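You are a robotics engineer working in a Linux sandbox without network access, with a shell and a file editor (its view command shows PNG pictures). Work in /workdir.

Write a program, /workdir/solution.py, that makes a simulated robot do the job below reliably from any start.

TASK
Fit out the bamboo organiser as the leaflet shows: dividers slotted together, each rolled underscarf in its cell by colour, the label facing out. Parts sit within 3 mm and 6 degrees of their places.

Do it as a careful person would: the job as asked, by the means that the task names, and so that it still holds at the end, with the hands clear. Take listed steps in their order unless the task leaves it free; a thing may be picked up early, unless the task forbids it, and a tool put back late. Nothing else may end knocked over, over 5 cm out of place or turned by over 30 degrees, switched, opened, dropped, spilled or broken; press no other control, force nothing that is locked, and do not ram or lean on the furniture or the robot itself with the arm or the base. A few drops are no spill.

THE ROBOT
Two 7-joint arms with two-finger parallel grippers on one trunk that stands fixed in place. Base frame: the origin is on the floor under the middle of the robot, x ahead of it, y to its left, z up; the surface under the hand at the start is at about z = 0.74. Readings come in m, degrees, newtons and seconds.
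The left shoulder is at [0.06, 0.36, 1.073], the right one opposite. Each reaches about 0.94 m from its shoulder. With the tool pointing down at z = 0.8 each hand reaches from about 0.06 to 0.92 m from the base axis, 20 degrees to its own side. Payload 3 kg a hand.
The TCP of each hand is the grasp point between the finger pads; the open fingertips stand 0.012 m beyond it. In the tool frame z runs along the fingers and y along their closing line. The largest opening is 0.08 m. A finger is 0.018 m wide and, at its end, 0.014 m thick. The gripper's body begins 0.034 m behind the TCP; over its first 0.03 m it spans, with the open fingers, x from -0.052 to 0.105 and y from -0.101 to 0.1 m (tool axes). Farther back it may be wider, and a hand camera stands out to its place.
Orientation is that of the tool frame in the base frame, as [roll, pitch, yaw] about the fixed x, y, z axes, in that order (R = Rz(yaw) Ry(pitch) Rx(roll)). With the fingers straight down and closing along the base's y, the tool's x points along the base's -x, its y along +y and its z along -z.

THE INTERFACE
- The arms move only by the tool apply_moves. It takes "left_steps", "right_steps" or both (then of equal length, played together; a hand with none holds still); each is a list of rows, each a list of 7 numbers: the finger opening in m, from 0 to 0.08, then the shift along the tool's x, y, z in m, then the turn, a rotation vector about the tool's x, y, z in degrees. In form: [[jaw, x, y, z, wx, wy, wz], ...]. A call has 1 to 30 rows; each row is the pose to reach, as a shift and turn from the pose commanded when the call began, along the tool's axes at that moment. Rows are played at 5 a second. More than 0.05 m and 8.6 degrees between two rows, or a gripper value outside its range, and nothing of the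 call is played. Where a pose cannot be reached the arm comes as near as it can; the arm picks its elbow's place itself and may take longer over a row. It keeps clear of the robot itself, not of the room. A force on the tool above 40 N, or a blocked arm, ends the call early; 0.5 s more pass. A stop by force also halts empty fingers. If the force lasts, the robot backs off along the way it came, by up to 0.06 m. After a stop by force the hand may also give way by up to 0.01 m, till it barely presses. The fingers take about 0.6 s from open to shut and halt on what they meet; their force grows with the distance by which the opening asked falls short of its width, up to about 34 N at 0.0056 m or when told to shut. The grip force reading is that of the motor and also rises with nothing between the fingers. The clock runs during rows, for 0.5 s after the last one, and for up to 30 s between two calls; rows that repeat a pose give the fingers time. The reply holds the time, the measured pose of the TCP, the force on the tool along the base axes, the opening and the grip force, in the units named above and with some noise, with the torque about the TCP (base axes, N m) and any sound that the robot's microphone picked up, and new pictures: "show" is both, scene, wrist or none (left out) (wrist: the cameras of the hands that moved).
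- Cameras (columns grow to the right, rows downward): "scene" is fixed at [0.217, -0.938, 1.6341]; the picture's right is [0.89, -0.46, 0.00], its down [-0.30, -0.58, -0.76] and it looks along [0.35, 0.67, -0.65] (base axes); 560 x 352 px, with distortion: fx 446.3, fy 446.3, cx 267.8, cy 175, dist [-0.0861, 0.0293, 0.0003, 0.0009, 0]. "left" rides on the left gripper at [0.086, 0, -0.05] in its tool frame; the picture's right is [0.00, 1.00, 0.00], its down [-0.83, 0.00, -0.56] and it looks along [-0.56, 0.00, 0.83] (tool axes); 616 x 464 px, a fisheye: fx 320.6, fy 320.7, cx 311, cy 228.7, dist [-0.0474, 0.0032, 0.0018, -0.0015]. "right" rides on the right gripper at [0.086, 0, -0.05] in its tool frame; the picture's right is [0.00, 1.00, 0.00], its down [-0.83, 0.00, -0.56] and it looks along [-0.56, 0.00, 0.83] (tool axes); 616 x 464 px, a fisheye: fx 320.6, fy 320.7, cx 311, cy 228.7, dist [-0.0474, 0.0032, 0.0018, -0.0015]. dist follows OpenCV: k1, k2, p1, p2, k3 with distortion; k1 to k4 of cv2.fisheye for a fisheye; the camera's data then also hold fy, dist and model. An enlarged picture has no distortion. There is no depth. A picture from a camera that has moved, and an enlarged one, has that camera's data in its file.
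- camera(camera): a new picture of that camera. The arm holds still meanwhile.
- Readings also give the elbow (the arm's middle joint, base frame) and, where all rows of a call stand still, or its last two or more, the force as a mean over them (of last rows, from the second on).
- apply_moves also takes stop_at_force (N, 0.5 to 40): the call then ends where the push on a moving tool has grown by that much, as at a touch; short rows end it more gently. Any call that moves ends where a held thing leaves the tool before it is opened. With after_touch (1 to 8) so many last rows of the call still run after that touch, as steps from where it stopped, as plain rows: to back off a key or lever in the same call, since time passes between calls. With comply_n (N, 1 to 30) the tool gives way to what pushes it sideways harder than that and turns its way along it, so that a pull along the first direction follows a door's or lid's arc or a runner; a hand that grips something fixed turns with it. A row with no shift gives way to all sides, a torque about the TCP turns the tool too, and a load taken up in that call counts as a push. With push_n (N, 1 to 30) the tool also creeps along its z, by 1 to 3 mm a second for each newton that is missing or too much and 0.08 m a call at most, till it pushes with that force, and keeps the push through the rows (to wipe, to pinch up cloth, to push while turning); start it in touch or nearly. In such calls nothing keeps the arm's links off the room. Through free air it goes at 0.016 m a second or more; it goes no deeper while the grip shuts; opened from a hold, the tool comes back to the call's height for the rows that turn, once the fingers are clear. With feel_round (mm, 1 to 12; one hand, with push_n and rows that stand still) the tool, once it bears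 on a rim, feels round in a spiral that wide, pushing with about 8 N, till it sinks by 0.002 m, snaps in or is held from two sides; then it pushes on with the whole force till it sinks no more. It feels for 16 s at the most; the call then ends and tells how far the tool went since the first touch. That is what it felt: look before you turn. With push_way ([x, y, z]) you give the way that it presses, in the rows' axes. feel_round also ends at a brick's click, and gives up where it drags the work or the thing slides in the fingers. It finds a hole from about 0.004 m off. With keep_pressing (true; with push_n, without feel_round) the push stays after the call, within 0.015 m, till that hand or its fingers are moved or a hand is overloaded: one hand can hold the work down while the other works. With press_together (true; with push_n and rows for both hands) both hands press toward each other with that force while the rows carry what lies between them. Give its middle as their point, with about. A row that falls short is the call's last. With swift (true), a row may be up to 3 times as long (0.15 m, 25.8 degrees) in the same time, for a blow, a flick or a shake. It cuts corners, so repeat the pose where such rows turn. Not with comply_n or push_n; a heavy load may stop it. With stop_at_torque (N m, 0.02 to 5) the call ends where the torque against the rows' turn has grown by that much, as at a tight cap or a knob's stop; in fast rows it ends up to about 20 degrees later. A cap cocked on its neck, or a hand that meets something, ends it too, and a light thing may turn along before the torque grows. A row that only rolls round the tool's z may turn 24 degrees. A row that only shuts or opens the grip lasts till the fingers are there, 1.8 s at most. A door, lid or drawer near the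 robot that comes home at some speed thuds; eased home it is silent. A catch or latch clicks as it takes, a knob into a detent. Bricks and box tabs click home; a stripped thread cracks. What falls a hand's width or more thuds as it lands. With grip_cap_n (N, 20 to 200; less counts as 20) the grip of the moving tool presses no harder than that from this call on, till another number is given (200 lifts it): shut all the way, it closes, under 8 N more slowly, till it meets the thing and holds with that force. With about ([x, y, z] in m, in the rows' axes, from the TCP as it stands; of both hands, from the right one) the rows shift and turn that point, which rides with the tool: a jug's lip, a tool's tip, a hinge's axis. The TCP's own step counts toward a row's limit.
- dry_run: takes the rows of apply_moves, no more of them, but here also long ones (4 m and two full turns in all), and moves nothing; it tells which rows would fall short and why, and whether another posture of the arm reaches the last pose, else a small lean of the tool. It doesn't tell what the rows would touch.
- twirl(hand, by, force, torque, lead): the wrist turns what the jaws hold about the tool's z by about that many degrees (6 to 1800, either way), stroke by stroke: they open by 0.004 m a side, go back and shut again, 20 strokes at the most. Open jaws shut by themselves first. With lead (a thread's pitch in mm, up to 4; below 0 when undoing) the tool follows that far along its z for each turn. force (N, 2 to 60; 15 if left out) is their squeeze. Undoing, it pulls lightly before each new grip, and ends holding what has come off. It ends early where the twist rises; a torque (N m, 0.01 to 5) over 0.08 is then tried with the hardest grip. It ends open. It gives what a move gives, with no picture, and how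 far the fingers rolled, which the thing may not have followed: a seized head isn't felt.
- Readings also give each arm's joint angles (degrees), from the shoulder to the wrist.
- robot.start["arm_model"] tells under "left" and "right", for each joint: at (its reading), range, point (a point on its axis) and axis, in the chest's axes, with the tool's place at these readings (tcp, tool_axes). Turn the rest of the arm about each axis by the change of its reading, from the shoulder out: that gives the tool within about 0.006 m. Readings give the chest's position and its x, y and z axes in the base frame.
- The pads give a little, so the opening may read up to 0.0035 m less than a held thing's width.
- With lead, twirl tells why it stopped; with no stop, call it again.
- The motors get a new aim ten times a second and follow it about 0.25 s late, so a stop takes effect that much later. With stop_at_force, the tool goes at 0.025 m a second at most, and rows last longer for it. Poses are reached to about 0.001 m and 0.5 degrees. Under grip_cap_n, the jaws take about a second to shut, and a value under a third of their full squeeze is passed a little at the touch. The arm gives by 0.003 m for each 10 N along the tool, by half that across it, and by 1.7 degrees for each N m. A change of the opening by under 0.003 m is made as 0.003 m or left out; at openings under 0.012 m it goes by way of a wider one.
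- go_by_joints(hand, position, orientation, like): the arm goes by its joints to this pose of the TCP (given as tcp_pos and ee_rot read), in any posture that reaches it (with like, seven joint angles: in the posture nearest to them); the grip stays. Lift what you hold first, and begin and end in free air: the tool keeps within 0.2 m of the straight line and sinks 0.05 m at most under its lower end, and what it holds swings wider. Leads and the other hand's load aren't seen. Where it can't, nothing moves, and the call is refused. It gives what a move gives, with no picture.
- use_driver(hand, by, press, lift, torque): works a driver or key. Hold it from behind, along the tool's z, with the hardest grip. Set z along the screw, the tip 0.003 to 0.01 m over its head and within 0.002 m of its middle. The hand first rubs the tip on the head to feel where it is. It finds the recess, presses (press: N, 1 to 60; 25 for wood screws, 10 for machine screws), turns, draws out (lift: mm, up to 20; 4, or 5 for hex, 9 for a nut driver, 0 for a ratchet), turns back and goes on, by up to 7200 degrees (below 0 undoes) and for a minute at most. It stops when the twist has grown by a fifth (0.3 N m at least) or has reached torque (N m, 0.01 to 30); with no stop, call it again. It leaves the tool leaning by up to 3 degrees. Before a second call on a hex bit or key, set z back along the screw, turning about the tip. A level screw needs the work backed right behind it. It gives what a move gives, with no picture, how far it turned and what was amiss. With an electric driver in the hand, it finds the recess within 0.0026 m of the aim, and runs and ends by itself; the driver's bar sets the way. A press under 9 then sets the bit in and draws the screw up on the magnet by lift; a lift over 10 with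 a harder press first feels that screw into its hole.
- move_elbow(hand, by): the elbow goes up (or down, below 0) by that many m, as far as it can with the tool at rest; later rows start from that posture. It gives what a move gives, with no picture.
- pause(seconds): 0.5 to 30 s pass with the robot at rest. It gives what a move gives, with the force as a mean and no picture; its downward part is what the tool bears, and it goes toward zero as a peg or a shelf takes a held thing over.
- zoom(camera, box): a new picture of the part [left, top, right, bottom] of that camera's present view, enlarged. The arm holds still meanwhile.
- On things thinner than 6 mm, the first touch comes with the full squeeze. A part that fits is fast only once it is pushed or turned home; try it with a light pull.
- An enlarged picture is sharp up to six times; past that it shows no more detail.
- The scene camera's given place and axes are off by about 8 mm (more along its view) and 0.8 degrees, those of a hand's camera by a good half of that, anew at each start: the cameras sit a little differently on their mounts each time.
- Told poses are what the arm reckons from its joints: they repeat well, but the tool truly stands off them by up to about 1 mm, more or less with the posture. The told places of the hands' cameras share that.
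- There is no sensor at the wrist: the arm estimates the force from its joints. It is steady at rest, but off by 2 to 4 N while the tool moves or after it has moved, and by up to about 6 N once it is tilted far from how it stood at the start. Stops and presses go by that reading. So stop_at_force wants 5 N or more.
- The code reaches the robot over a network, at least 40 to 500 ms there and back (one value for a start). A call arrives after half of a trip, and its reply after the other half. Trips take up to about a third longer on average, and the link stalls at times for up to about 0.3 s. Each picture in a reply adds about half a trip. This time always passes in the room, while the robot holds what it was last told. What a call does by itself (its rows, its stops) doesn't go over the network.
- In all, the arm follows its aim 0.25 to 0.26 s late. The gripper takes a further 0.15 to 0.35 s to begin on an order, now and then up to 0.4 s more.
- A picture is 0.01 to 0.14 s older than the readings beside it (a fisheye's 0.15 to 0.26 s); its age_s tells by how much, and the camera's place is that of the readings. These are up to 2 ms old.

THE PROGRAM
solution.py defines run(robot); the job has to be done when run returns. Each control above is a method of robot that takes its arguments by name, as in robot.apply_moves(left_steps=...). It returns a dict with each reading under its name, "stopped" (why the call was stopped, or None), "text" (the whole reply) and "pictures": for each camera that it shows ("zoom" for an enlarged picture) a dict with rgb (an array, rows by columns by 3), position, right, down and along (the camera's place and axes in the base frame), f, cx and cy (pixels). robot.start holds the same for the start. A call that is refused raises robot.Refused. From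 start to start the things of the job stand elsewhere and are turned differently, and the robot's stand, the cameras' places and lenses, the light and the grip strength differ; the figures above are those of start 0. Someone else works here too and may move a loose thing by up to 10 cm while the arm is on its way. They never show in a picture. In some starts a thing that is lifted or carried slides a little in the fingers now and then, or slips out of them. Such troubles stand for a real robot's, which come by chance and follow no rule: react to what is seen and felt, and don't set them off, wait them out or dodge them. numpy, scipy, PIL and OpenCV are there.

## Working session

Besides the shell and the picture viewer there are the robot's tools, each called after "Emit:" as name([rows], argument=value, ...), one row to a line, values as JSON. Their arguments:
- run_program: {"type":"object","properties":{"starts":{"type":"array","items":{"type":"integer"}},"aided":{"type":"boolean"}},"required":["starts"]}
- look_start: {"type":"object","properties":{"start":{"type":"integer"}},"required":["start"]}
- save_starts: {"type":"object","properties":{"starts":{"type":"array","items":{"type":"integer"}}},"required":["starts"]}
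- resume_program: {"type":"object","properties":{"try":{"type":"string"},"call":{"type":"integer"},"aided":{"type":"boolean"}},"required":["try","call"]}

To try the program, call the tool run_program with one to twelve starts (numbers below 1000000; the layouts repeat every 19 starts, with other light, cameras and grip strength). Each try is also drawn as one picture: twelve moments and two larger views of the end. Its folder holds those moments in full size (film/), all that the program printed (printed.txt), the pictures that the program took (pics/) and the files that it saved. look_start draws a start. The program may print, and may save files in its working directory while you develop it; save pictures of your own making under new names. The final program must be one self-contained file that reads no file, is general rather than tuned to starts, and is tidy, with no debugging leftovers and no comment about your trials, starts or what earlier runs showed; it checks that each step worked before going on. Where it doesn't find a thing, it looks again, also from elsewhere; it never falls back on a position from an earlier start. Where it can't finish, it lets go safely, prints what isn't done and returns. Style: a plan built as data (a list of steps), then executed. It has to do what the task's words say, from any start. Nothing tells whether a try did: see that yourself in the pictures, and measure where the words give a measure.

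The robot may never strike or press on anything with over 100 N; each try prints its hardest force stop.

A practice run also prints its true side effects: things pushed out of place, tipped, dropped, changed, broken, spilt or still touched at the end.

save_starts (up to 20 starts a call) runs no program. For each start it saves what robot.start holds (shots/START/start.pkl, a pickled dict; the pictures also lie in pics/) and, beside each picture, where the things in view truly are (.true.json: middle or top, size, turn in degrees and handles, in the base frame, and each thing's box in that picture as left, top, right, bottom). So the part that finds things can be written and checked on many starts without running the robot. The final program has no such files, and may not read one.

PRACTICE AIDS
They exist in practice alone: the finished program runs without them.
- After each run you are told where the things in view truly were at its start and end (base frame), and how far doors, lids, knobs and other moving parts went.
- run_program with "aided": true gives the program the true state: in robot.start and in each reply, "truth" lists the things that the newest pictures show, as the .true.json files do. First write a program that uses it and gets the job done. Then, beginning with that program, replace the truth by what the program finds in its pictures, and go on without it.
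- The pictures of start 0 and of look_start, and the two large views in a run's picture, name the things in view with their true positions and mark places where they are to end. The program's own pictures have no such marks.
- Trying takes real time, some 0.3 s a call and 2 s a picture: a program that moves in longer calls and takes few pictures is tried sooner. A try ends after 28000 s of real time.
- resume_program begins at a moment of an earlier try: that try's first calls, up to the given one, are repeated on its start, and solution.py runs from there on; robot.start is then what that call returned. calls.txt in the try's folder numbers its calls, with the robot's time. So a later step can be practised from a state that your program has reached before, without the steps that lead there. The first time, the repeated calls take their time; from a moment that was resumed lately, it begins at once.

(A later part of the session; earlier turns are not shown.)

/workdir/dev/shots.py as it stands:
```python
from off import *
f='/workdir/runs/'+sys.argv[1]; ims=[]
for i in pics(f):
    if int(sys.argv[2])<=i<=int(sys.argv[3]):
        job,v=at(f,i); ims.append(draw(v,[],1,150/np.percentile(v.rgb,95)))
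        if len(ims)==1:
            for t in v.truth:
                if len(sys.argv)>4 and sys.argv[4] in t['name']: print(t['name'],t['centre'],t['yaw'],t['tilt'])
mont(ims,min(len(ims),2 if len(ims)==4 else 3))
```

```bash
cd /workdir/dev; grep -v cand ../runs/031_start100/notes.txt | cut -c1-150 | head -20;  python -W ignore trace.py 031_start100 58 135 | cut -c1-170; python -W ignore shots.py 031_start100 62 84
```

```text
#42 DROP second long divider
#52 check second long divider 0.37 820 [-0.1  0.4  2.5  0.5 -0.1  0. ]
#60 DROP first long divider
#72 check first long divider 0.36 602 [  0.   -0.  -12.1  -0.1  -9.    0. ]
#72 found first long divider [754.8  82.2 792.1 -24.2  16.9   0. ] True
58 l 14  part [  1.7 -27.5 112.4   0.2   0.1  -0.1] inhand [ 15.5   0.  -15.4   0.1] F[-0.3  0.1 -0.9] w3.3
59 l  1  part [  1.7 -27.4 112.5   0.3   0.1  -0.2] inhand [ 15.5   0.  -15.4   0.1] F[-0.3  0.1 -1. ] w3.3
      true inhand [ 14.8  -0.4 -15.1] tilt 0 true box [-0.8  0.8 -0.2  0.3]
60 l  3  part [ -0.9 -27.7  93.3   0.   -2.2   0.1] inhand [ 15.5  -0.6 -15.4   0.1] F[1.  2.1 0.2] w3.3
61 l  5  part [ -0.8 -27.6  93.6   0.   -2.2   0.1] inhand [ 15.5  -0.6 -15.4   0.1] F[1.  2.  0.3] w18.1
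62 l  7  hand [690.  56. 900. -24.  -2.   0.] F[0.8 0.5 0.8] w0.0
63 l 12  hand [ 440.  359. 1180.   -0.    0.   -0.] F[-0.5  0.8  0.8] w0.0
64 r 14  hand [714.  56. 932.  33.  -6.  -0.] F[-0.6  0.7 -0.7] w79.9
65 r  1  hand [714.  57. 932.  33.  -6.  -0.] F[-0.6  0.1 -0.8] w79.9
66 r  0  hand [714.  57. 932.  33.  -6.  -0.] F[ 0.1  1.  -0.9] w79.9
67 r 12  hand [712.  29. 931. 113.   6.  -0.] F[0.4 1.2 0.2] w79.9
68 r  1  hand [712.  29. 931. 112.   6.  -0.] F[0.1 0.9 0.1] w79.9
69 r 21  hand [688.  65. 931. -48.   6.  -0.] F[-0.7  0.1  0.1] w79.9
70 r  1  hand [688.  65. 931. -48.   6.  -0.] F[-0.5  0.2  0. ] w79.9
71 r 12  hand [669.  28. 928.  33.  12.  -0.] F[-0.8  1.5  0.2] w79.9
72 r  1  hand [669.  28. 928.  32.  12.  -0.] F[-1.1  1.1  0.6] w79.9
73 r 13  hand [ 441. -361. 1178.    0.    0.    1.] F[-0.1  2.2  0. ] w79.9
74 l 29  hand [752.  86. 858. 156. -17.  -0.] F[ 2.1  0.6 -2.1] w20.0
75 l  1  hand [752.  87. 859. 156. -17.  -0.] F[ 2.   0.5 -2. ] w20.0
76 l 11G hand [764.  78. 811. 156. -17.   0.] F[ 0.3  0.7 -0.9] w20.0
77 l  1  hand [764.  78. 811. 156. -17.   0.] F[ 0.3  0.7 -0.8] w3.3
78 l  8  part [  33.1   24.   137.7 -179.4  -16.9    0. ] inhand [ 15.4   0.  -15.4  -0.3] F[ 1.2  0.7 -0.4] w3.3
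79 l 30  part [  4.6 -26.5 114.4 -16.6  -1.3   0.2] inhand [ 15.4   0.  -15.4  -0.3] F[ 1.3  0.7 -0.1] w3.3
80 l  3  part [ -0.4 -27.5 111.5   0.2  -0.2  -0.2] inhand [ 15.4   0.  -15.4  -0.3] F[1.1 1.  0.6] w3.3
81 l  1  part [ -0.3 -27.7 111.6   0.1  -0.2  -0.2] inhand [ 15.4   0.  -15.4  -0.3] F[0.6 1.7 0.3] w3.3
      true inhand [ 14.5  -0.5 -14.1] tilt 0 true box [ 0.1  0.7 -0.1  0.5]
82 l  3  part [  0.9 -27.6  93.5   0.3  -3.3  -0.1] inhand [ 15.4  -0.6 -15.4  -0.3] F[ 1.  -1.1 11. ] w3.3
83 l 13G part [ -0.7 -27.5  94.2   0.4  -3.4   0. ] inhand [ 15.4  -0.6 -15.4  -0.3] F[ 0.6 -1.2  3.5] w3.3 STOP row 4 : the force on th
84 l  3  part [ -1.1 -27.6 109.3   0.4  -3.1   0. ] inhand [ 15.4  -0.6 -15.4  -0.3] F[ 0.4  1.2 -0.6] w3.3
85 l  1  part [ -1.  -27.8 109.8   0.4  -3.1  -0.1] inhand [ 15.4  -0.6 -15.4  -0.3] F[ 0.3  0.4 -0.5] w3.3
      true inhand [ 13.4  -0.4 -15.6] tilt 9 true box [-0.2  0.8 -0.2  0.3]
86 l  3  part [ -0.1 -27.   92.   -0.4  -3.5   0.2] inhand [ 13.3  -0.4 -18.8  -8.2] F[ 0.8 -1.1  8. ] w3.3
87 l 12G part [ -0.1 -27.3  91.7  -0.4  -3.2   0.2] inhand [ 13.3  -0.4 -18.8  -8.2] F[-0.6 -1.5 -0.7] w3.3 STOP row 4 : the force on th
88 l  4  part [ -1.2 -26.2 110.8  -0.4  -3.2   0.2] inhand [ 13.3  -0.4 -18.8  -8.2] F[-0.7  0.3 -0.7] w3.3
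89 l  1  part [ -1.2 -26.3 110.5  -0.4  -3.2   0.2] inhand [ 13.3  -0.4 -18.8  -8.2] F[-0.6  0.3 -0.7] w3.3
      true inhand [ 10.8  -1.  -17.4] tilt 8 true box [ 0.3  1.1 -0.4  0.3]
90 l  4  part [ -1.5 -27.2  91.3   0.2  -3.    0.1] inhand [ 11.3  -0.6 -16.9 -14.8] F[0.1 0.9 4.7] w3.3
91 l 12G part [ -2.  -27.2  67.6   0.1  -2.2  -0.1] inhand [ 11.3  -0.6 -16.9 -14.8] F[-1.3  2.4  4.5] w3.3
92 l  6G part [  2.1 -27.   68.5  -0.1  -3.4  -0.1] inhand [ 11.3  -0.6 -16.9 -14.8] F[-5.4  2.9  4.4] w3.3
93 l 12G part [  2.8 -26.7  66.6   0.   -2.3  -0.1] inhand [ 11.3  -0.6 -16.9 -14.8] F[0.8 1.9 0.2] w3.3 STOP row 7 : the force on th
94 l  8  part [  2.9 -25.9 111.1   0.   -1.6  -0.1] inhand [ 11.3  -0.6 -16.9 -14.8] F[ 0.   0.8 -1.4] w3.3
95 l  1  part [  3.1 -26.  111.2   0.   -1.6  -0.1] inhand [ 11.3  -0.6 -16.9 -14.8] F[ 0.   0.8 -1.2] w3.3
      true inhand [ 11.2  -0.9 -16.6] tilt 1 true box [ 1.5 -0.8 -0.5  0.2]
96 l  3  part [ -2.4 -28.6  87.6  -0.1  -2.9   0.1] inhand [ 11.3  -0.7 -16.9 -14.8] F[ 0.1  0.4 -2.2] w3.3
97 l 10G part [ -2.7 -27.7  68.6  -0.1  -3.4   0.1] inhand [ 11.3  -0.7 -16.9 -14.8] F[-0.5  0.9  0.4] w3.3
98 l  7G part [  2.6 -28.9  69.    0.   -3.2   0.2] inhand [ 11.3  -0.7 -16.9 -14.8] F[-5.4  3.8  1. ] w3.3
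99 l 12G part [  3.3 -28.1  67.2   0.   -1.5  -0.1] inhand [ 11.3  -0.7 -16.9 -14.8] F[-0.4  1.  -1. ] w3.3 STOP row 8 : the force on th
100 l  8  part [  3.2 -27.8 112.2   0.1  -0.8  -0.1] inhand [ 11.3  -0.7 -16.9 -14.8] F[-0.7  1.1 -0.7] w3.3
101 l  1  part [  3.2 -27.9 111.8   0.1  -0.8  -0.1] inhand [ 11.3  -0.7 -16.9 -14.8] F[-0.8  1.2 -0.6] w3.3
      true inhand [ 11.4  -1.8 -16.2] tilt 1 true box [ 1.7 -0.4 -0.5 -0.3]
102 l  4  part [ -3.6 -27.9  87.1  -0.   -2.9   0.1] inhand [ 11.3  -0.8 -16.9 -14.8] F[ 0.7  1.3 -0.5] w3.3
103 l 10G part [ -3.2 -27.1  68.9   0.1  -3.1  -0.3] inhand [ 11.3  -0.8 -16.9 -14.8] F[-0.9  1.5  1.4] w3.3
104 l  9G part [  4.  -28.   68.8   0.1  -2.9   0.1] inhand [ 11.3  -0.8 -16.9 -14.8] F[-4.7  1.6  5.3] w3.3
105 l 12G part [  4.2 -27.4  66.6  -0.   -2.1   0.1] inhand [ 11.3  -0.8 -16.9 -14.8] F[-0.9  0.4 -0.6] w3.3 STOP row 4 : the force on th
106 l  8  part [  5.3 -27.8 111.1  -0.   -2.1   0.1] inhand [ 11.3  -0.8 -16.9 -14.8] F[ 0.1  1.2 -1.4] w3.3
107 l  5  part [  5.2 -27.4 145.4  -0.   -2.1   0.1] inhand [ 11.3  -0.8 -16.9 -14.8] F[-0.6  1.4 -0.8] w3.3
108 l 27  part [-290.8  -29.3  112.5 -156.7    0.4   -0.3] inhand [ 11.3  -0.8 -16.9 -14.8] F[ 0.  -0.1 -1.1] w3.3
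109 l  1  part [-290.7  -29.1  112.3 -156.6    0.4   -0.2] inhand [ 11.3  -0.8 -16.9 -14.8] F[ 0.1 -0.2 -1.1] w3.3
      true inhand [ 12.2   0.2 -16.1] tilt 3 true box [ 2.6 -1.  -0.6  0.3]
110 l 14G part [-290.2  -29.1   44.7 -156.7   -0.    -0. ] inhand [ 11.3  -0.8 -16.9 -14.8] F[-0.3  2.4  1.7] w3.3
111 l 16G part [-289.4  -28.8   19.7 -156.7   -0.4    0.1] inhand [ 11.3  -0.8 -16.9 -14.8] F[0.7 0.6 0.7] w3.3 STOP row 16): the force on t
112 l  1  hand [ 456.  159.  774. -180.   14.    0.] F[ 0.4 -0.1  0.2] w13.3
113 l  6  hand [ 468.  159.  822. -180.   14.    0.] F[2.7 0.5 0.8] w13.3
114 l 25  hand [424. 161. 825.  -0.  -0.   0.] F[ 0.3  1.2 -0.7] w20.4
115 l  1  hand [424. 161. 825.  -0.  -0.   0.] F[ 0.4  1.  -0.6] w20.4
116 l 11G hand [425. 158. 775.  -0.  -0.  -0.] F[ 0.8 -0.2  0.1] w20.4
117 l  1  hand [425. 158. 775.  -0.  -0.  -0.] F[ 0.6 -0.3  0. ] w3.3
118 l  8  part [-289.2  -30.9  111.5   23.5   -0.    -0.1] inhand [ 15.4   0.  -15.2   0.2] F[-0.5  0.4  0.4] w3.3
119 l 12  part [  0.3 -26.8 112.8   0.5   0.2  -0.1] inhand [ 15.4   0.  -15.2   0.2] F[-0.2  1.1  1.1] w3.3
120 l  1  part [ -0.2 -26.4 112.5   0.5   0.2  -0.1] inhand [ 15.4   0.  -15.2   0.2] F[0.  2.3 0.5] w3.3
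      true inhand [ 15.1  -0.7 -15.3] tilt 0 true box [ 2.6 -1.  -0.6  0.3]
121 l  4  part [ -0.8 -26.9  87.2  -0.   -3.1   0.3] inhand [ 15.4  -0.5 -15.2   0.2] F[ 0.5  0.  -0.1] w3.3
122 l 10G part [ -0.6 -28.   70.8  -0.   -2.8  -0. ] inhand [ 15.4  -0.5 -15.2   0.2] F[-1.7  1.   4.9] w3.3
123 l  5G part [  1.5 -27.5  68.3  -0.2  -3.2  -0. ] inhand [ 15.4  -0.5 -15.2   0.2] F[-6.7  1.8  6. ] w3.3
124 l 12G part [  1.7 -27.9  67.   -0.1  -2.4   0.3] inhand [ 15.4  -0.5 -15.2   0.2] F[-4.7  0.8  2.2] w3.3 STOP row 5 : the force on th
125 l  8  part [  2.  -27.1 111.5  -0.1  -2.4   0.3] inhand [ 15.4  -0.5 -15.2   0.2] F[-1.4  2.1 -0.7] w3.3
126 l  1  part [  2.  -27.1 111.2  -0.1  -2.5   0.3] inhand [ 15.4  -0.5 -15.2   0.2] F[-1.5  2.  -0.6] w3.3
      true inhand [ 15.7  -0.8 -15. ] tilt 0 true box [ 0.8 -0.1 -0.6 -0.2]
127 l  3  part [ -1.  -27.1  87.   -0.   -3.3  -0.4] inhand [ 15.4  -0.6 -15.2   0.2] F[-1.   1.5 -0.3] w3.3
128 l 10G part [ -0.6 -28.   68.7  -0.1  -2.9  -0. ] inhand [ 15.4  -0.6 -15.2   0.2] F[ 1.1 -1.2  0.5] w3.3
129 l  4G part [  1.4 -27.7  68.6  -0.1  -3.2   0.3] inhand [ 15.4  -0.6 -15.2   0.2] F[-0.5  0.4  1. ] w3.3
130 l 12G part [  2.4 -27.6  68.    0.2  -1.2   0.1] inhand [ 15.4  -0.6 -15.2   0.2] F[0.7 0.7 0.5] w3.3 STOP row 8 : the force on th
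131 l  8  part [  2.2 -27.1 111.4   0.3  -0.6  -0. ] inhand [ 15.4  -0.6 -15.2   0.2] F[-0.3  1.1 -0.8] w3.3
132 l  1  part [  2.3 -27.  111.3   0.3  -0.6  -0. ] inhand [ 15.4  -0.6 -15.2   0.2] F[-0.3  1.1 -1. ] w3.3
      true inhand [ 15.5  -0.4 -15. ] tilt 1 true box [ 0.1  0.1 -0.5 -0.4]
133 l  3  part [ -2.1 -26.6  87.6   0.1  -3.4  -0. ] inhand [ 15.4  -0.5 -15.2   0.2] F[ 2.4  0.  -0.9] w3.3
134 l 10G part [ -1.7 -27.2  69.4   0.1  -2.8  -0. ] inhand [ 15.4  -0.5 -15.2   0.2] F[-0.4  0.1  2.3] w3.3
135 l  6G part [  1.7 -26.8  69.2  -0.3  -2.8   0.1] inhand [ 15.4  -0.5 -15.2   0.2] F[-0.6  1.   1.7] w3.3 STOP row 6 : the force on th
```

View /tmp/m.png

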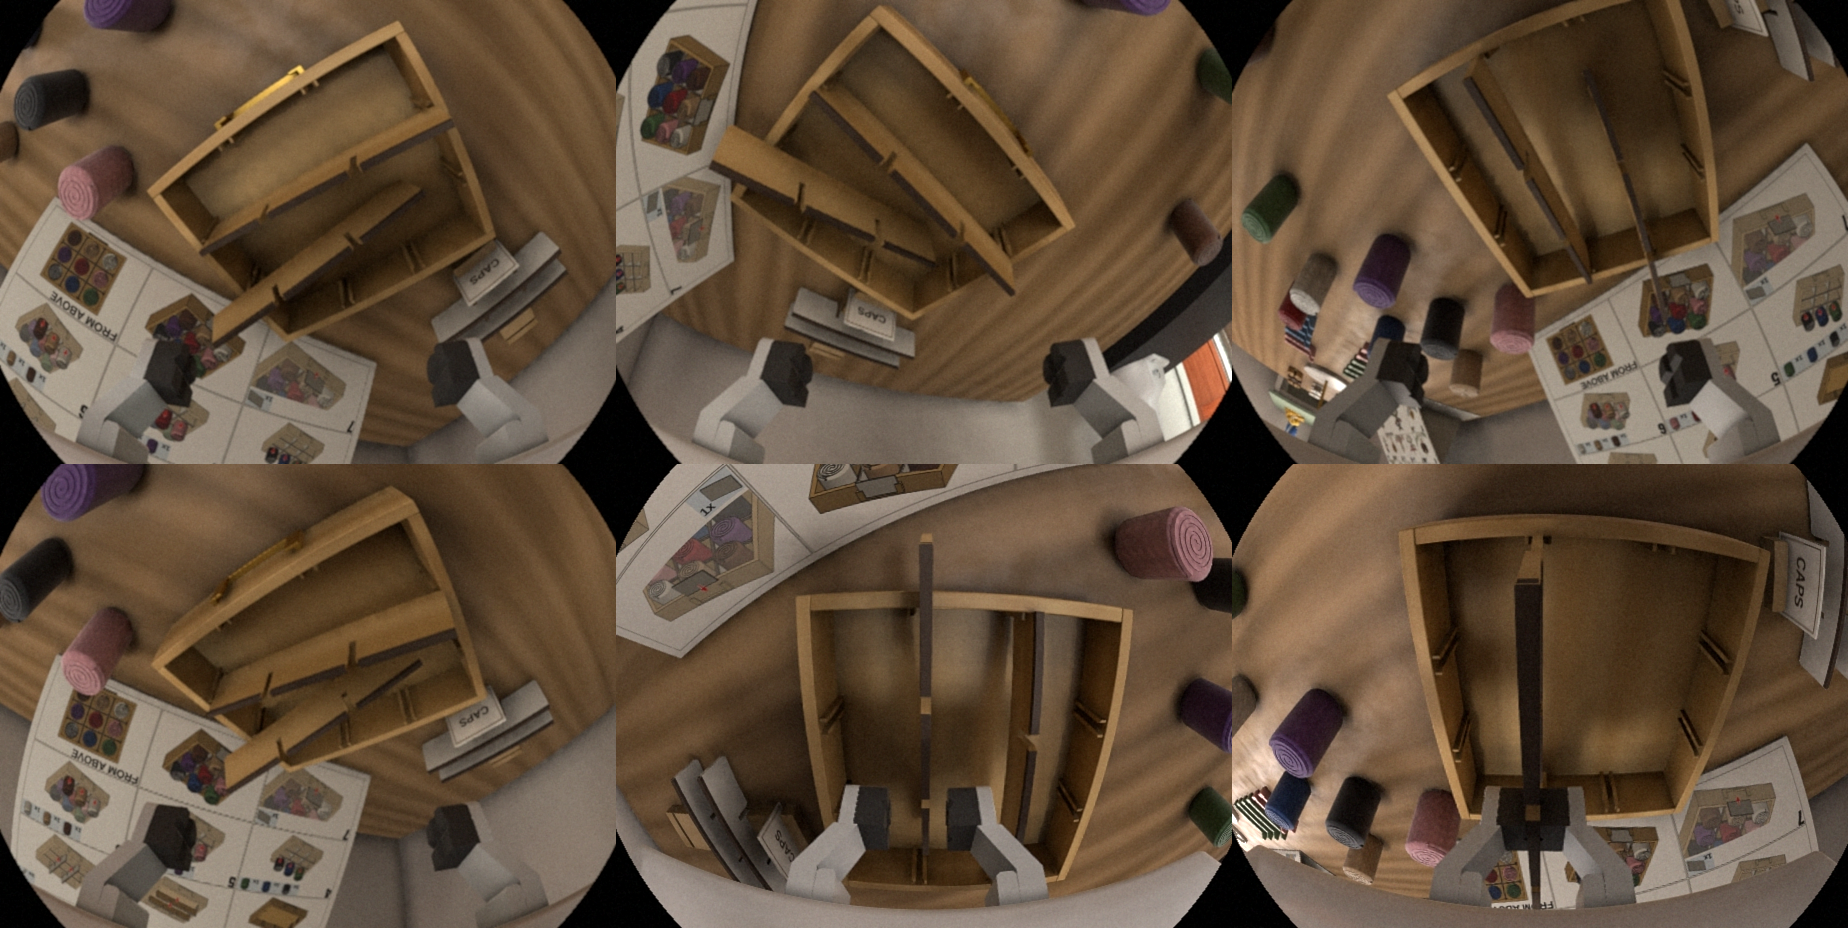

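```bash
cd /workdir; ls; wc -l src/*; cat build.sh; ls dev; ls -d */ | head -50
```

```text
build.sh
dev
pics
runs
shots
solution.py
src
start0
t_sum.py
   22 src/a_head.py
  102 src/b_geom.py
  188 src/c_arm.py
  303 src/d_vis.py
  143 src/e_things.py
  117 src/f_search.py
  236 src/g_table.py
  202 src/h_move.py
  337 src/i_job.py
 1650 total
#!/bin/bash
cd /workdir
if [ "$1" = final ]; then cat src/[a-z]_*.py > solution.py; else cat src/[a-z]_*.py dev/wrap.py $2 > solution.py; fi
python -c "import solution" && wc -l solution.py
ana1.py
ana2.py
base.py
cal.pkl
cases.py
collect.py
cs
drop.py
ed.py
exp1.py
exp2.py
exp3.py
exp4.py
exp5.py
exp6.py
exp7.py
found.py
g1.py
g2.py
g3.py
hold.py
hunt.py
judge.py
kin.py
lay.py
mkcases.py
mkres.py
mont.py
off.py
r1.py
r2.py
replay.py
s2.py
s3.py
s4.py
shots.py
showlog.py
sim.py
states.pkl
t1.py
t10.py
t11.py
t12.py
t13.py
t14.py
t15.py
t16.py
t17.py
t18.py
t19.py
t2.py
t20.py
t21.py
t22.py
t23.py
t24.py
t25.py
t26.py
t27.py
t28.py
t29.py
t3.py
t30.py
t31.py
t32.py
t33.py
t34.py
t35.py
t36.py
t37.py
t38.py
t39.py
t4.py
t40.py
t41.py
t42.py
t43.py
t44.py
t45.py
t46.py
t47.py
t48.py
t49.py
t5.py
t50.py
t51.py
t52.py
t53.py
t54.py
t55.py
t6.py
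t7.py
t8.py
t9.py
trace.py
unsure.py
vis0.py
wrap.py
x_cam.npy
x_edge.py
x_plates.py
x_rolls.py
x_tcp.npy
dev/
pics/
runs/
shots/
src/
start0/
```

```bash
cd /workdir; cat src/a_head.py src/b_geom.py src/c_arm.py
```

```text
"""Fit out the bamboo organiser: four dividers, nine rolled underscarves and the label.

Lengths are in mm and angles in degrees. Poses are 4x4 matrices in the base frame. A hand's
frame lies at its TCP with x away from its camera, y along the closing line and z to the wrist.
"""
from contextlib import contextmanager, suppress
from dataclasses import dataclass, field, replace
from itertools import product

import cv2
import numpy as np
from numpy.linalg import inv, norm
from scipy.fft import fft2, ifft2
from scipy.ndimage import gaussian_filter1d, maximum_filter
from scipy.optimize import linear_sum_assignment
from scipy.spatial.transform import Rotation


class Setback(Exception):
    """A step did not work out; the text says what was seen or felt."""


# ---------------------------------------------------------------- geometry

UP = np.array([0.0, 0.0, 1.0])


def frame(x=0.0, y=0.0, z=0.0, yaw=0.0, pitch=0.0, roll=0.0):
    """A pose, or a stack of them where arrays are given. Positive pitch lifts the x axis."""
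    x, y, z, yaw, pitch, roll = np.broadcast_arrays(x, y, z, yaw, pitch, roll)
    angles = np.stack([yaw, -pitch, roll], -1).reshape(-1, 3)
    pose = np.tile(np.eye(4), x.shape + (1, 1))
    pose[..., :3, :3] = Rotation.from_euler("ZYX", angles, degrees=True).as_matrix().reshape(x.shape + (3, 3))
    pose[..., :3, 3] = np.stack([x, y, z], -1)
    return pose


def frames(*choices):
    """The stack of poses for all combinations of the choices for x, y, z, yaw, pitch and roll."""
    return frame(*np.array(list(product(*map(np.atleast_1d, choices))), float).T)


def numbers(pose):
    """The inverse of frame."""
    angles = Rotation.from_matrix(pose[..., :3, :3]).as_euler("ZYX", degrees=True) * [1, -1, 1]
    return np.concatenate([pose[..., :3, 3], angles], -1)


def transform(pose, points):
    return np.asarray(points, float) @ np.swapaxes(pose[..., :3, :3], -1, -2) + (
        pose[:3, 3] if pose.ndim == 2 else pose[:, None, :3, 3])


def unit(vectors):
    return vectors / np.maximum(norm(vectors, axis=-1, keepdims=True), 1e-12)


def wrap(angle, period=360.0):
    return (angle + period / 2) % period - period / 2


def angle_between(a, b):
    return np.degrees(np.arccos(np.clip((unit(a) * unit(b)).sum(-1), -1, 1)))


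def face_normals(directions):
    i, j = np.triu_indices(directions.shape[-2], 1)
    return unit(np.cross(directions[..., i, :], directions[..., j, :]) + [0, 0, 1e-9])


@dataclass
class Solid:
    """Convex pieces, each spanned from its centre by half-lengths along shared directions."""
    centres: np.ndarray
    halves: np.ndarray
    directions: np.ndarray = field(default_factory=lambda: np.eye(3))

    @staticmethod
    def blocks(*spans):
        spans = np.array(spans, float).reshape(-1, 3, 2)
        return Solid(spans.mean(2), np.ptp(spans, axis=2) / 2)

    @staticmethod
    def cylinder(radius, height):
        turn = np.radians(np.arange(0, 180, 30))
        directions = np.vstack([np.c_[np.cos(turn), np.sin(turn), np.zeros(6)], [0, 0, 1]])
        return Solid(np.zeros((1, 3)), np.array([[radius * np.tan(np.pi / 12)] * 6 + [height / 2]]), directions)

    def at(self, pose):
        return Solid(transform(pose, self.centres), self.halves, self.directions @ pose[:3, :3].T)

    def gaps(self, poses, others, enough=40.0):
        """For this solid carried to each pose, its least gap to the others (by separating axes)."""
        result = np.full(len(poses), enough)
        centres = transform(poses, self.centres)
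        directions = self.directions @ np.swapaxes(poses[:, :3, :3], 1, 2)
        radii = norm(self.halves, axis=1) * (1 if len(self.directions) == 3 else 1.6)
        for other in others:
            spread = other.halves @ abs(other.directions)
            outside = np.maximum(abs(centres[:, :, None] - other.centres) - spread, 0)
            near = (norm(outside, axis=-1) - radii[:, None]).min((1, 2)) < result
            if not near.any():
                continue
            theirs = np.broadcast_to(other.directions, (near.sum(),) + other.directions.shape)
            axes = np.swapaxes(face_normals(np.concatenate([directions[near], theirs], 1)), 1, 2)
            apart = abs((centres[near] @ axes)[:, :, None] - (other.centres @ axes)[:, None])
            apart -= (self.halves @ abs(directions[near] @ axes))[:, :, None]
            apart -= (other.halves @ abs(theirs @ axes))[:, None]
            result[near] = np.minimum(result[near], apart.max(-1).min((1, 2)))
        return result

    def entry(self, eye, rays, grown=0.0):
        """At which multiple of each ray from the eye this solid begins; infinite where the ray misses it."""
        axes = face_normals(self.directions).T
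        half = self.halves @ abs(self.directions @ axes) + grown
        start, way = (eye - self.centres) @ axes, (rays @ axes)[:, None] + 1e-9
        ends = (-half - start) / way, (half - start) / way
        enter = np.minimum(*ends).max(-1).clip(0)
        return np.where(enter < np.maximum(*ends).min(-1), enter, np.inf).min(1)

    def hides(self, points, eye, grown=0.0):
        return self.entry(eye, points - eye, grown) < 1


# ---------------------------------------------------------------- the arms

TOOL_TO_HAND = np.diag([-1.0, 1.0, -1.0])
CAMERA_IN_HAND = np.array([-86.0, 0.0, 50.0])
WIDEST = 80.0


def hand_solid(jaw, whole=True):
    """The room that a hand takes up, or only those pieces of it that its own camera sees."""
    fingers = [(-wide, wide, side * jaw / 2, side * (jaw / 2 + thick), low, high) for side in (-1, 1)
               for wide, thick, low, high in ((9, 14, -12, 6), (10, 20, 6, 15), (11, 27, 15, 34))]
    rest = [(-9, 9, -jaw / 2, jaw / 2, -12, 34), (25, 52, -20, 20, 36, 75), (-105, -25, -18, 18, 36, 92),
            (-30, 30, -90, 90, 110, 160), (-56, 56, -56, 56, 110, 300)]
    return Solid.blocks(*fingers, (-27, 27, -102, 102, 34, 110), *(rest if whole else []))


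class Link:
    """The robot's controls, keeping the newest readings."""

    def __init__(self, robot):
        self.robot, self.readings = robot, robot.start

    def call(self, control, **arguments):
        try:
            reply = getattr(self.robot, control)(**arguments)
        except self.robot.Refused as refusal:
            raise Setback(f"{control} was refused: {refusal}") from refusal
        if "left_tcp_pos" in reply:
            self.readings = reply
        return reply


class Arm:
    def __init__(self, link, side):
        self.link, self.side = link, side
        self.jaw = WIDEST
        self.held = None
        self.mount, self.tint = np.zeros(6), np.zeros(3)
        self.elbow_limit = 400.0
        start = link.robot.start
        model, axes = start["arm_model"][side], np.array(start["chest axes"])
        chest = np.array(start["chest position"])
        self.joints_then, self.limits = np.array(model["at"]), np.array(model["range"])
        self.pivots = (np.array(model["point"]) @ axes + chest) * 1000
        self.axes = unit(np.array(model["axis"]) @ axes)
        self.tcp_then = (np.array(model["tcp"]) @ axes + chest) * 1000
        self.hand_then = (np.array(model["tool_axes"]) @ axes).T @ TOOL_TO_HAND
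        self.sense = np.sign(self.axes[0, 2])
        self.rest = frame(440, self.pivots[0, 1], 1180)

    def reading(self, name):
        return np.array(self.link.readings[f"{self.side}_{name}"])

    @property
    def pose(self):
        pose = frame(*self.reading("tcp_pos") * 1000)
        pose[:3, :3] = Rotation.from_euler("xyz", self.reading("ee_rot"), degrees=True).as_matrix() @ TOOL_TO_HAND
        return pose

    @property
    def width(self):
        return float(self.reading("width")) * 1000

    def bearing(self, points):
        return np.degrees(np.arctan2(points[..., 1] - self.pivots[0, 1], points[..., 0] - self.pivots[0, 0]))

    def numbers(self, poses):
        """As numbers(), with the yaw that lies within the travel of the last joint."""
        values = numbers(poses)
        middle = self.bearing(values) - self.sense * self.limits[6].mean()
        values[..., 3] = middle + wrap(values[..., 3] - middle)
        return values

    def forward(self, joints):
        turn, shift = np.tile(np.eye(3), (len(joints), 1, 1)), np.zeros((len(joints), 3))
        pivots, axes = [], []
        for pivot, axis, angle in zip(self.pivots, self.axes, np.radians(joints - self.joints_then).T):
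            pivots.append(turn @ pivot + shift)
            axes.append(turn @ axis)
            turn = turn @ Rotation.from_rotvec(angle[:, None] * axis).as_matrix()
            shift = pivots[-1] - turn @ pivot
        return turn @ self.tcp_then + shift, turn @ self.hand_then, np.stack(pivots, 1), np.stack(axes, 1)

    def solve(self, poses, joints, free, rounds):
        """Joints for the poses by least motion of the free ones, and the room that they have left."""
        joints = joints.copy()
        for _ in range(rounds):
            tcp, hand, pivots, axes = self.forward(joints)
            twist = Rotation.from_matrix(poses[:, :3, :3] @ np.swapaxes(hand, 1, 2)).as_rotvec()
            error = np.c_[poses[:, :3, 3] - tcp, 300 * twist]
            slopes = np.concatenate([np.cross(axes, tcp[:, None] - pivots), 300 * axes], 2)[:, free]
            step = (slopes @ np.linalg.solve(np.swapaxes(slopes, 1, 2) @ slopes + 30 * np.eye(6), error[..., None]))[..., 0]
            joints[:, free] += np.degrees(step / np.maximum(1, abs(step).max(1, keepdims=True) / 0.35))
        room = np.minimum(joints - self.limits[:, 0], self.limits[:, 1] - joints)
        room[:, 3] = np.minimum(room[:, 3] + 5, joints[:, 3] - 30)
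        fine = (norm(error, axis=1) < 3) & (pivots[:, 3, 1] < self.elbow_limit)
        return joints, np.where(fine, room.min(1), -1.0)

    def posture(self, poses):
        """The joints that reach each pose with the elbow up, and their room in degrees."""
        values = self.numbers(poses)
        joints = np.tile([0.0, 25, 0, 115, 0, 40, 0], (len(poses), 1))
        joints[:, 0] = self.sense * self.bearing(values)
        joints[:, 6] = joints[:, 0] - self.sense * values[:, 3]
        return self.solve(poses, joints, [0, 1, 3, 4, 5, 6], 14)

    def rows_in_hand(self, path):
        """How many poses of the path the arm follows before its drifting elbow has to be set up again."""
        joints = self.reading("joint angles")[None]
        for count, pose in enumerate(path):
            joints, room = self.solve(pose[None], joints, list(range(7)), 4)
            if room[0] < 3 or abs(joints[0, 2]) > 35:
                return count
        return len(path)

    def set_elbow_up(self, pose):
        angles = Rotation.from_matrix(pose[:3, :3] @ TOOL_TO_HAND).as_euler("xyz", degrees=True)
        self.link.call("go_by_joints", hand=self.side, position=(pose[:3, 3] / 1000).tolist(),
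                       orientation=angles.tolist(), like=self.posture(pose[None])[0][0].tolist())

    def path(self, stops, stride, turn):
        """Poses from the present one through the stops, at most a stride and a turn apart."""
        values = self.numbers(np.array([self.pose, *stops]))
        legs = []
        for a, b in zip(values, values[1:]):
            count = max(norm((b - a)[:3]) / stride, abs(b - a)[3:].sum() / turn, 1)
            legs.append(np.linspace(a, b, int(np.ceil(count)) + 1)[1:])
        return frame(*np.vstack(legs).T)

    def play(self, path, guard=None, **options):
        """One call of rows. True if the guard force ended it."""
        steps = inv(self.pose) @ path
        turns = Rotation.from_matrix(steps[:, :3, :3]).as_rotvec(degrees=True) @ TOOL_TO_HAND
        rows = np.c_[np.full(len(path), self.jaw / 1000), steps[:, :3, 3] @ TOOL_TO_HAND / 1000, turns]
        options[f"{self.side}_steps"] = rows.tolist()
        stopped = self.link.call("apply_moves", **options, **({"stop_at_force": guard} if guard else {}))["stopped"]
        if stopped and "left the tool" in stopped:
            self.lose_hold()
        self.check_hold()
        if stopped and not (guard and "force" in stopped):
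            raise Setback(stopped)
        if not stopped and norm(self.pose[:3, 3] - path[-1, :3, 3]) > (30 if "push_n" in options else 8):
            raise Setback(f"the {self.side} hand fell short of its aim")
        return bool(stopped)

    def check_hold(self):
        if self.held and self.width < self.held.width / 2:
            self.lose_hold()

    def lose_hold(self):
        lost, self.held = self.held, None
        lost.part.pose, lost.part.sure = self.pose @ lost.pose, False
        raise Setback(f"the {lost.part.name} is no longer between the fingers")

    def move(self, *stops, stride=20.0, turn=5.0, guard=None):
        """Go straight through the stops. True if the guard force ended the move."""
        path = self.path(stops, stride, turn)
        return any(self.play(path[first:first + 30], guard) for first in range(0, len(path), 30))

    def sweep(self, *stops):
        """A long move through free air, which keeps the elbow from swinging out."""
        path = self.path(stops, *((25.0, 6.0) if self.held else (42.0, 7.8)))
        while len(path):
            count = self.rows_in_hand(path[:30])
            if not count or count < len(path[:30]) and abs(self.reading("joint angles")[2]) > 6:
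                self.set_elbow_up(self.pose if count else path[0])
                count = self.rows_in_hand(path[:30])
            if not count:
                raise Setback(f"the {self.side} arm has no room to go on")
            self.play(path[:count])
            path = path[count:]

    def wipe(self, shift, force):
        """Go along the table with a steady push down on it, as far as the elbow allows."""
        path = self.path([self.pose, shift @ self.pose], 7, 5)
        path = np.concatenate([path[[0] * 5], path[1:self.rows_in_hand(path)]])[:30]
        self.play(path, guard=2.5 * force, push_n=force, push_way=(-self.pose[2, :3] @ TOOL_TO_HAND).tolist())

    def stay(self, jaw=None, **options):
        self.jaw = self.jaw if jaw is None else jaw
        reply = self.link.call("apply_moves", **{f"{self.side}_steps": [[self.jaw / 1000, 0, 0, 0, 0, 0, 0]]}, **options)
        self.check_hold()
        return reply

    def look(self):
        return View(self.stay(show="wrist")["pictures"][self.side], self)
```

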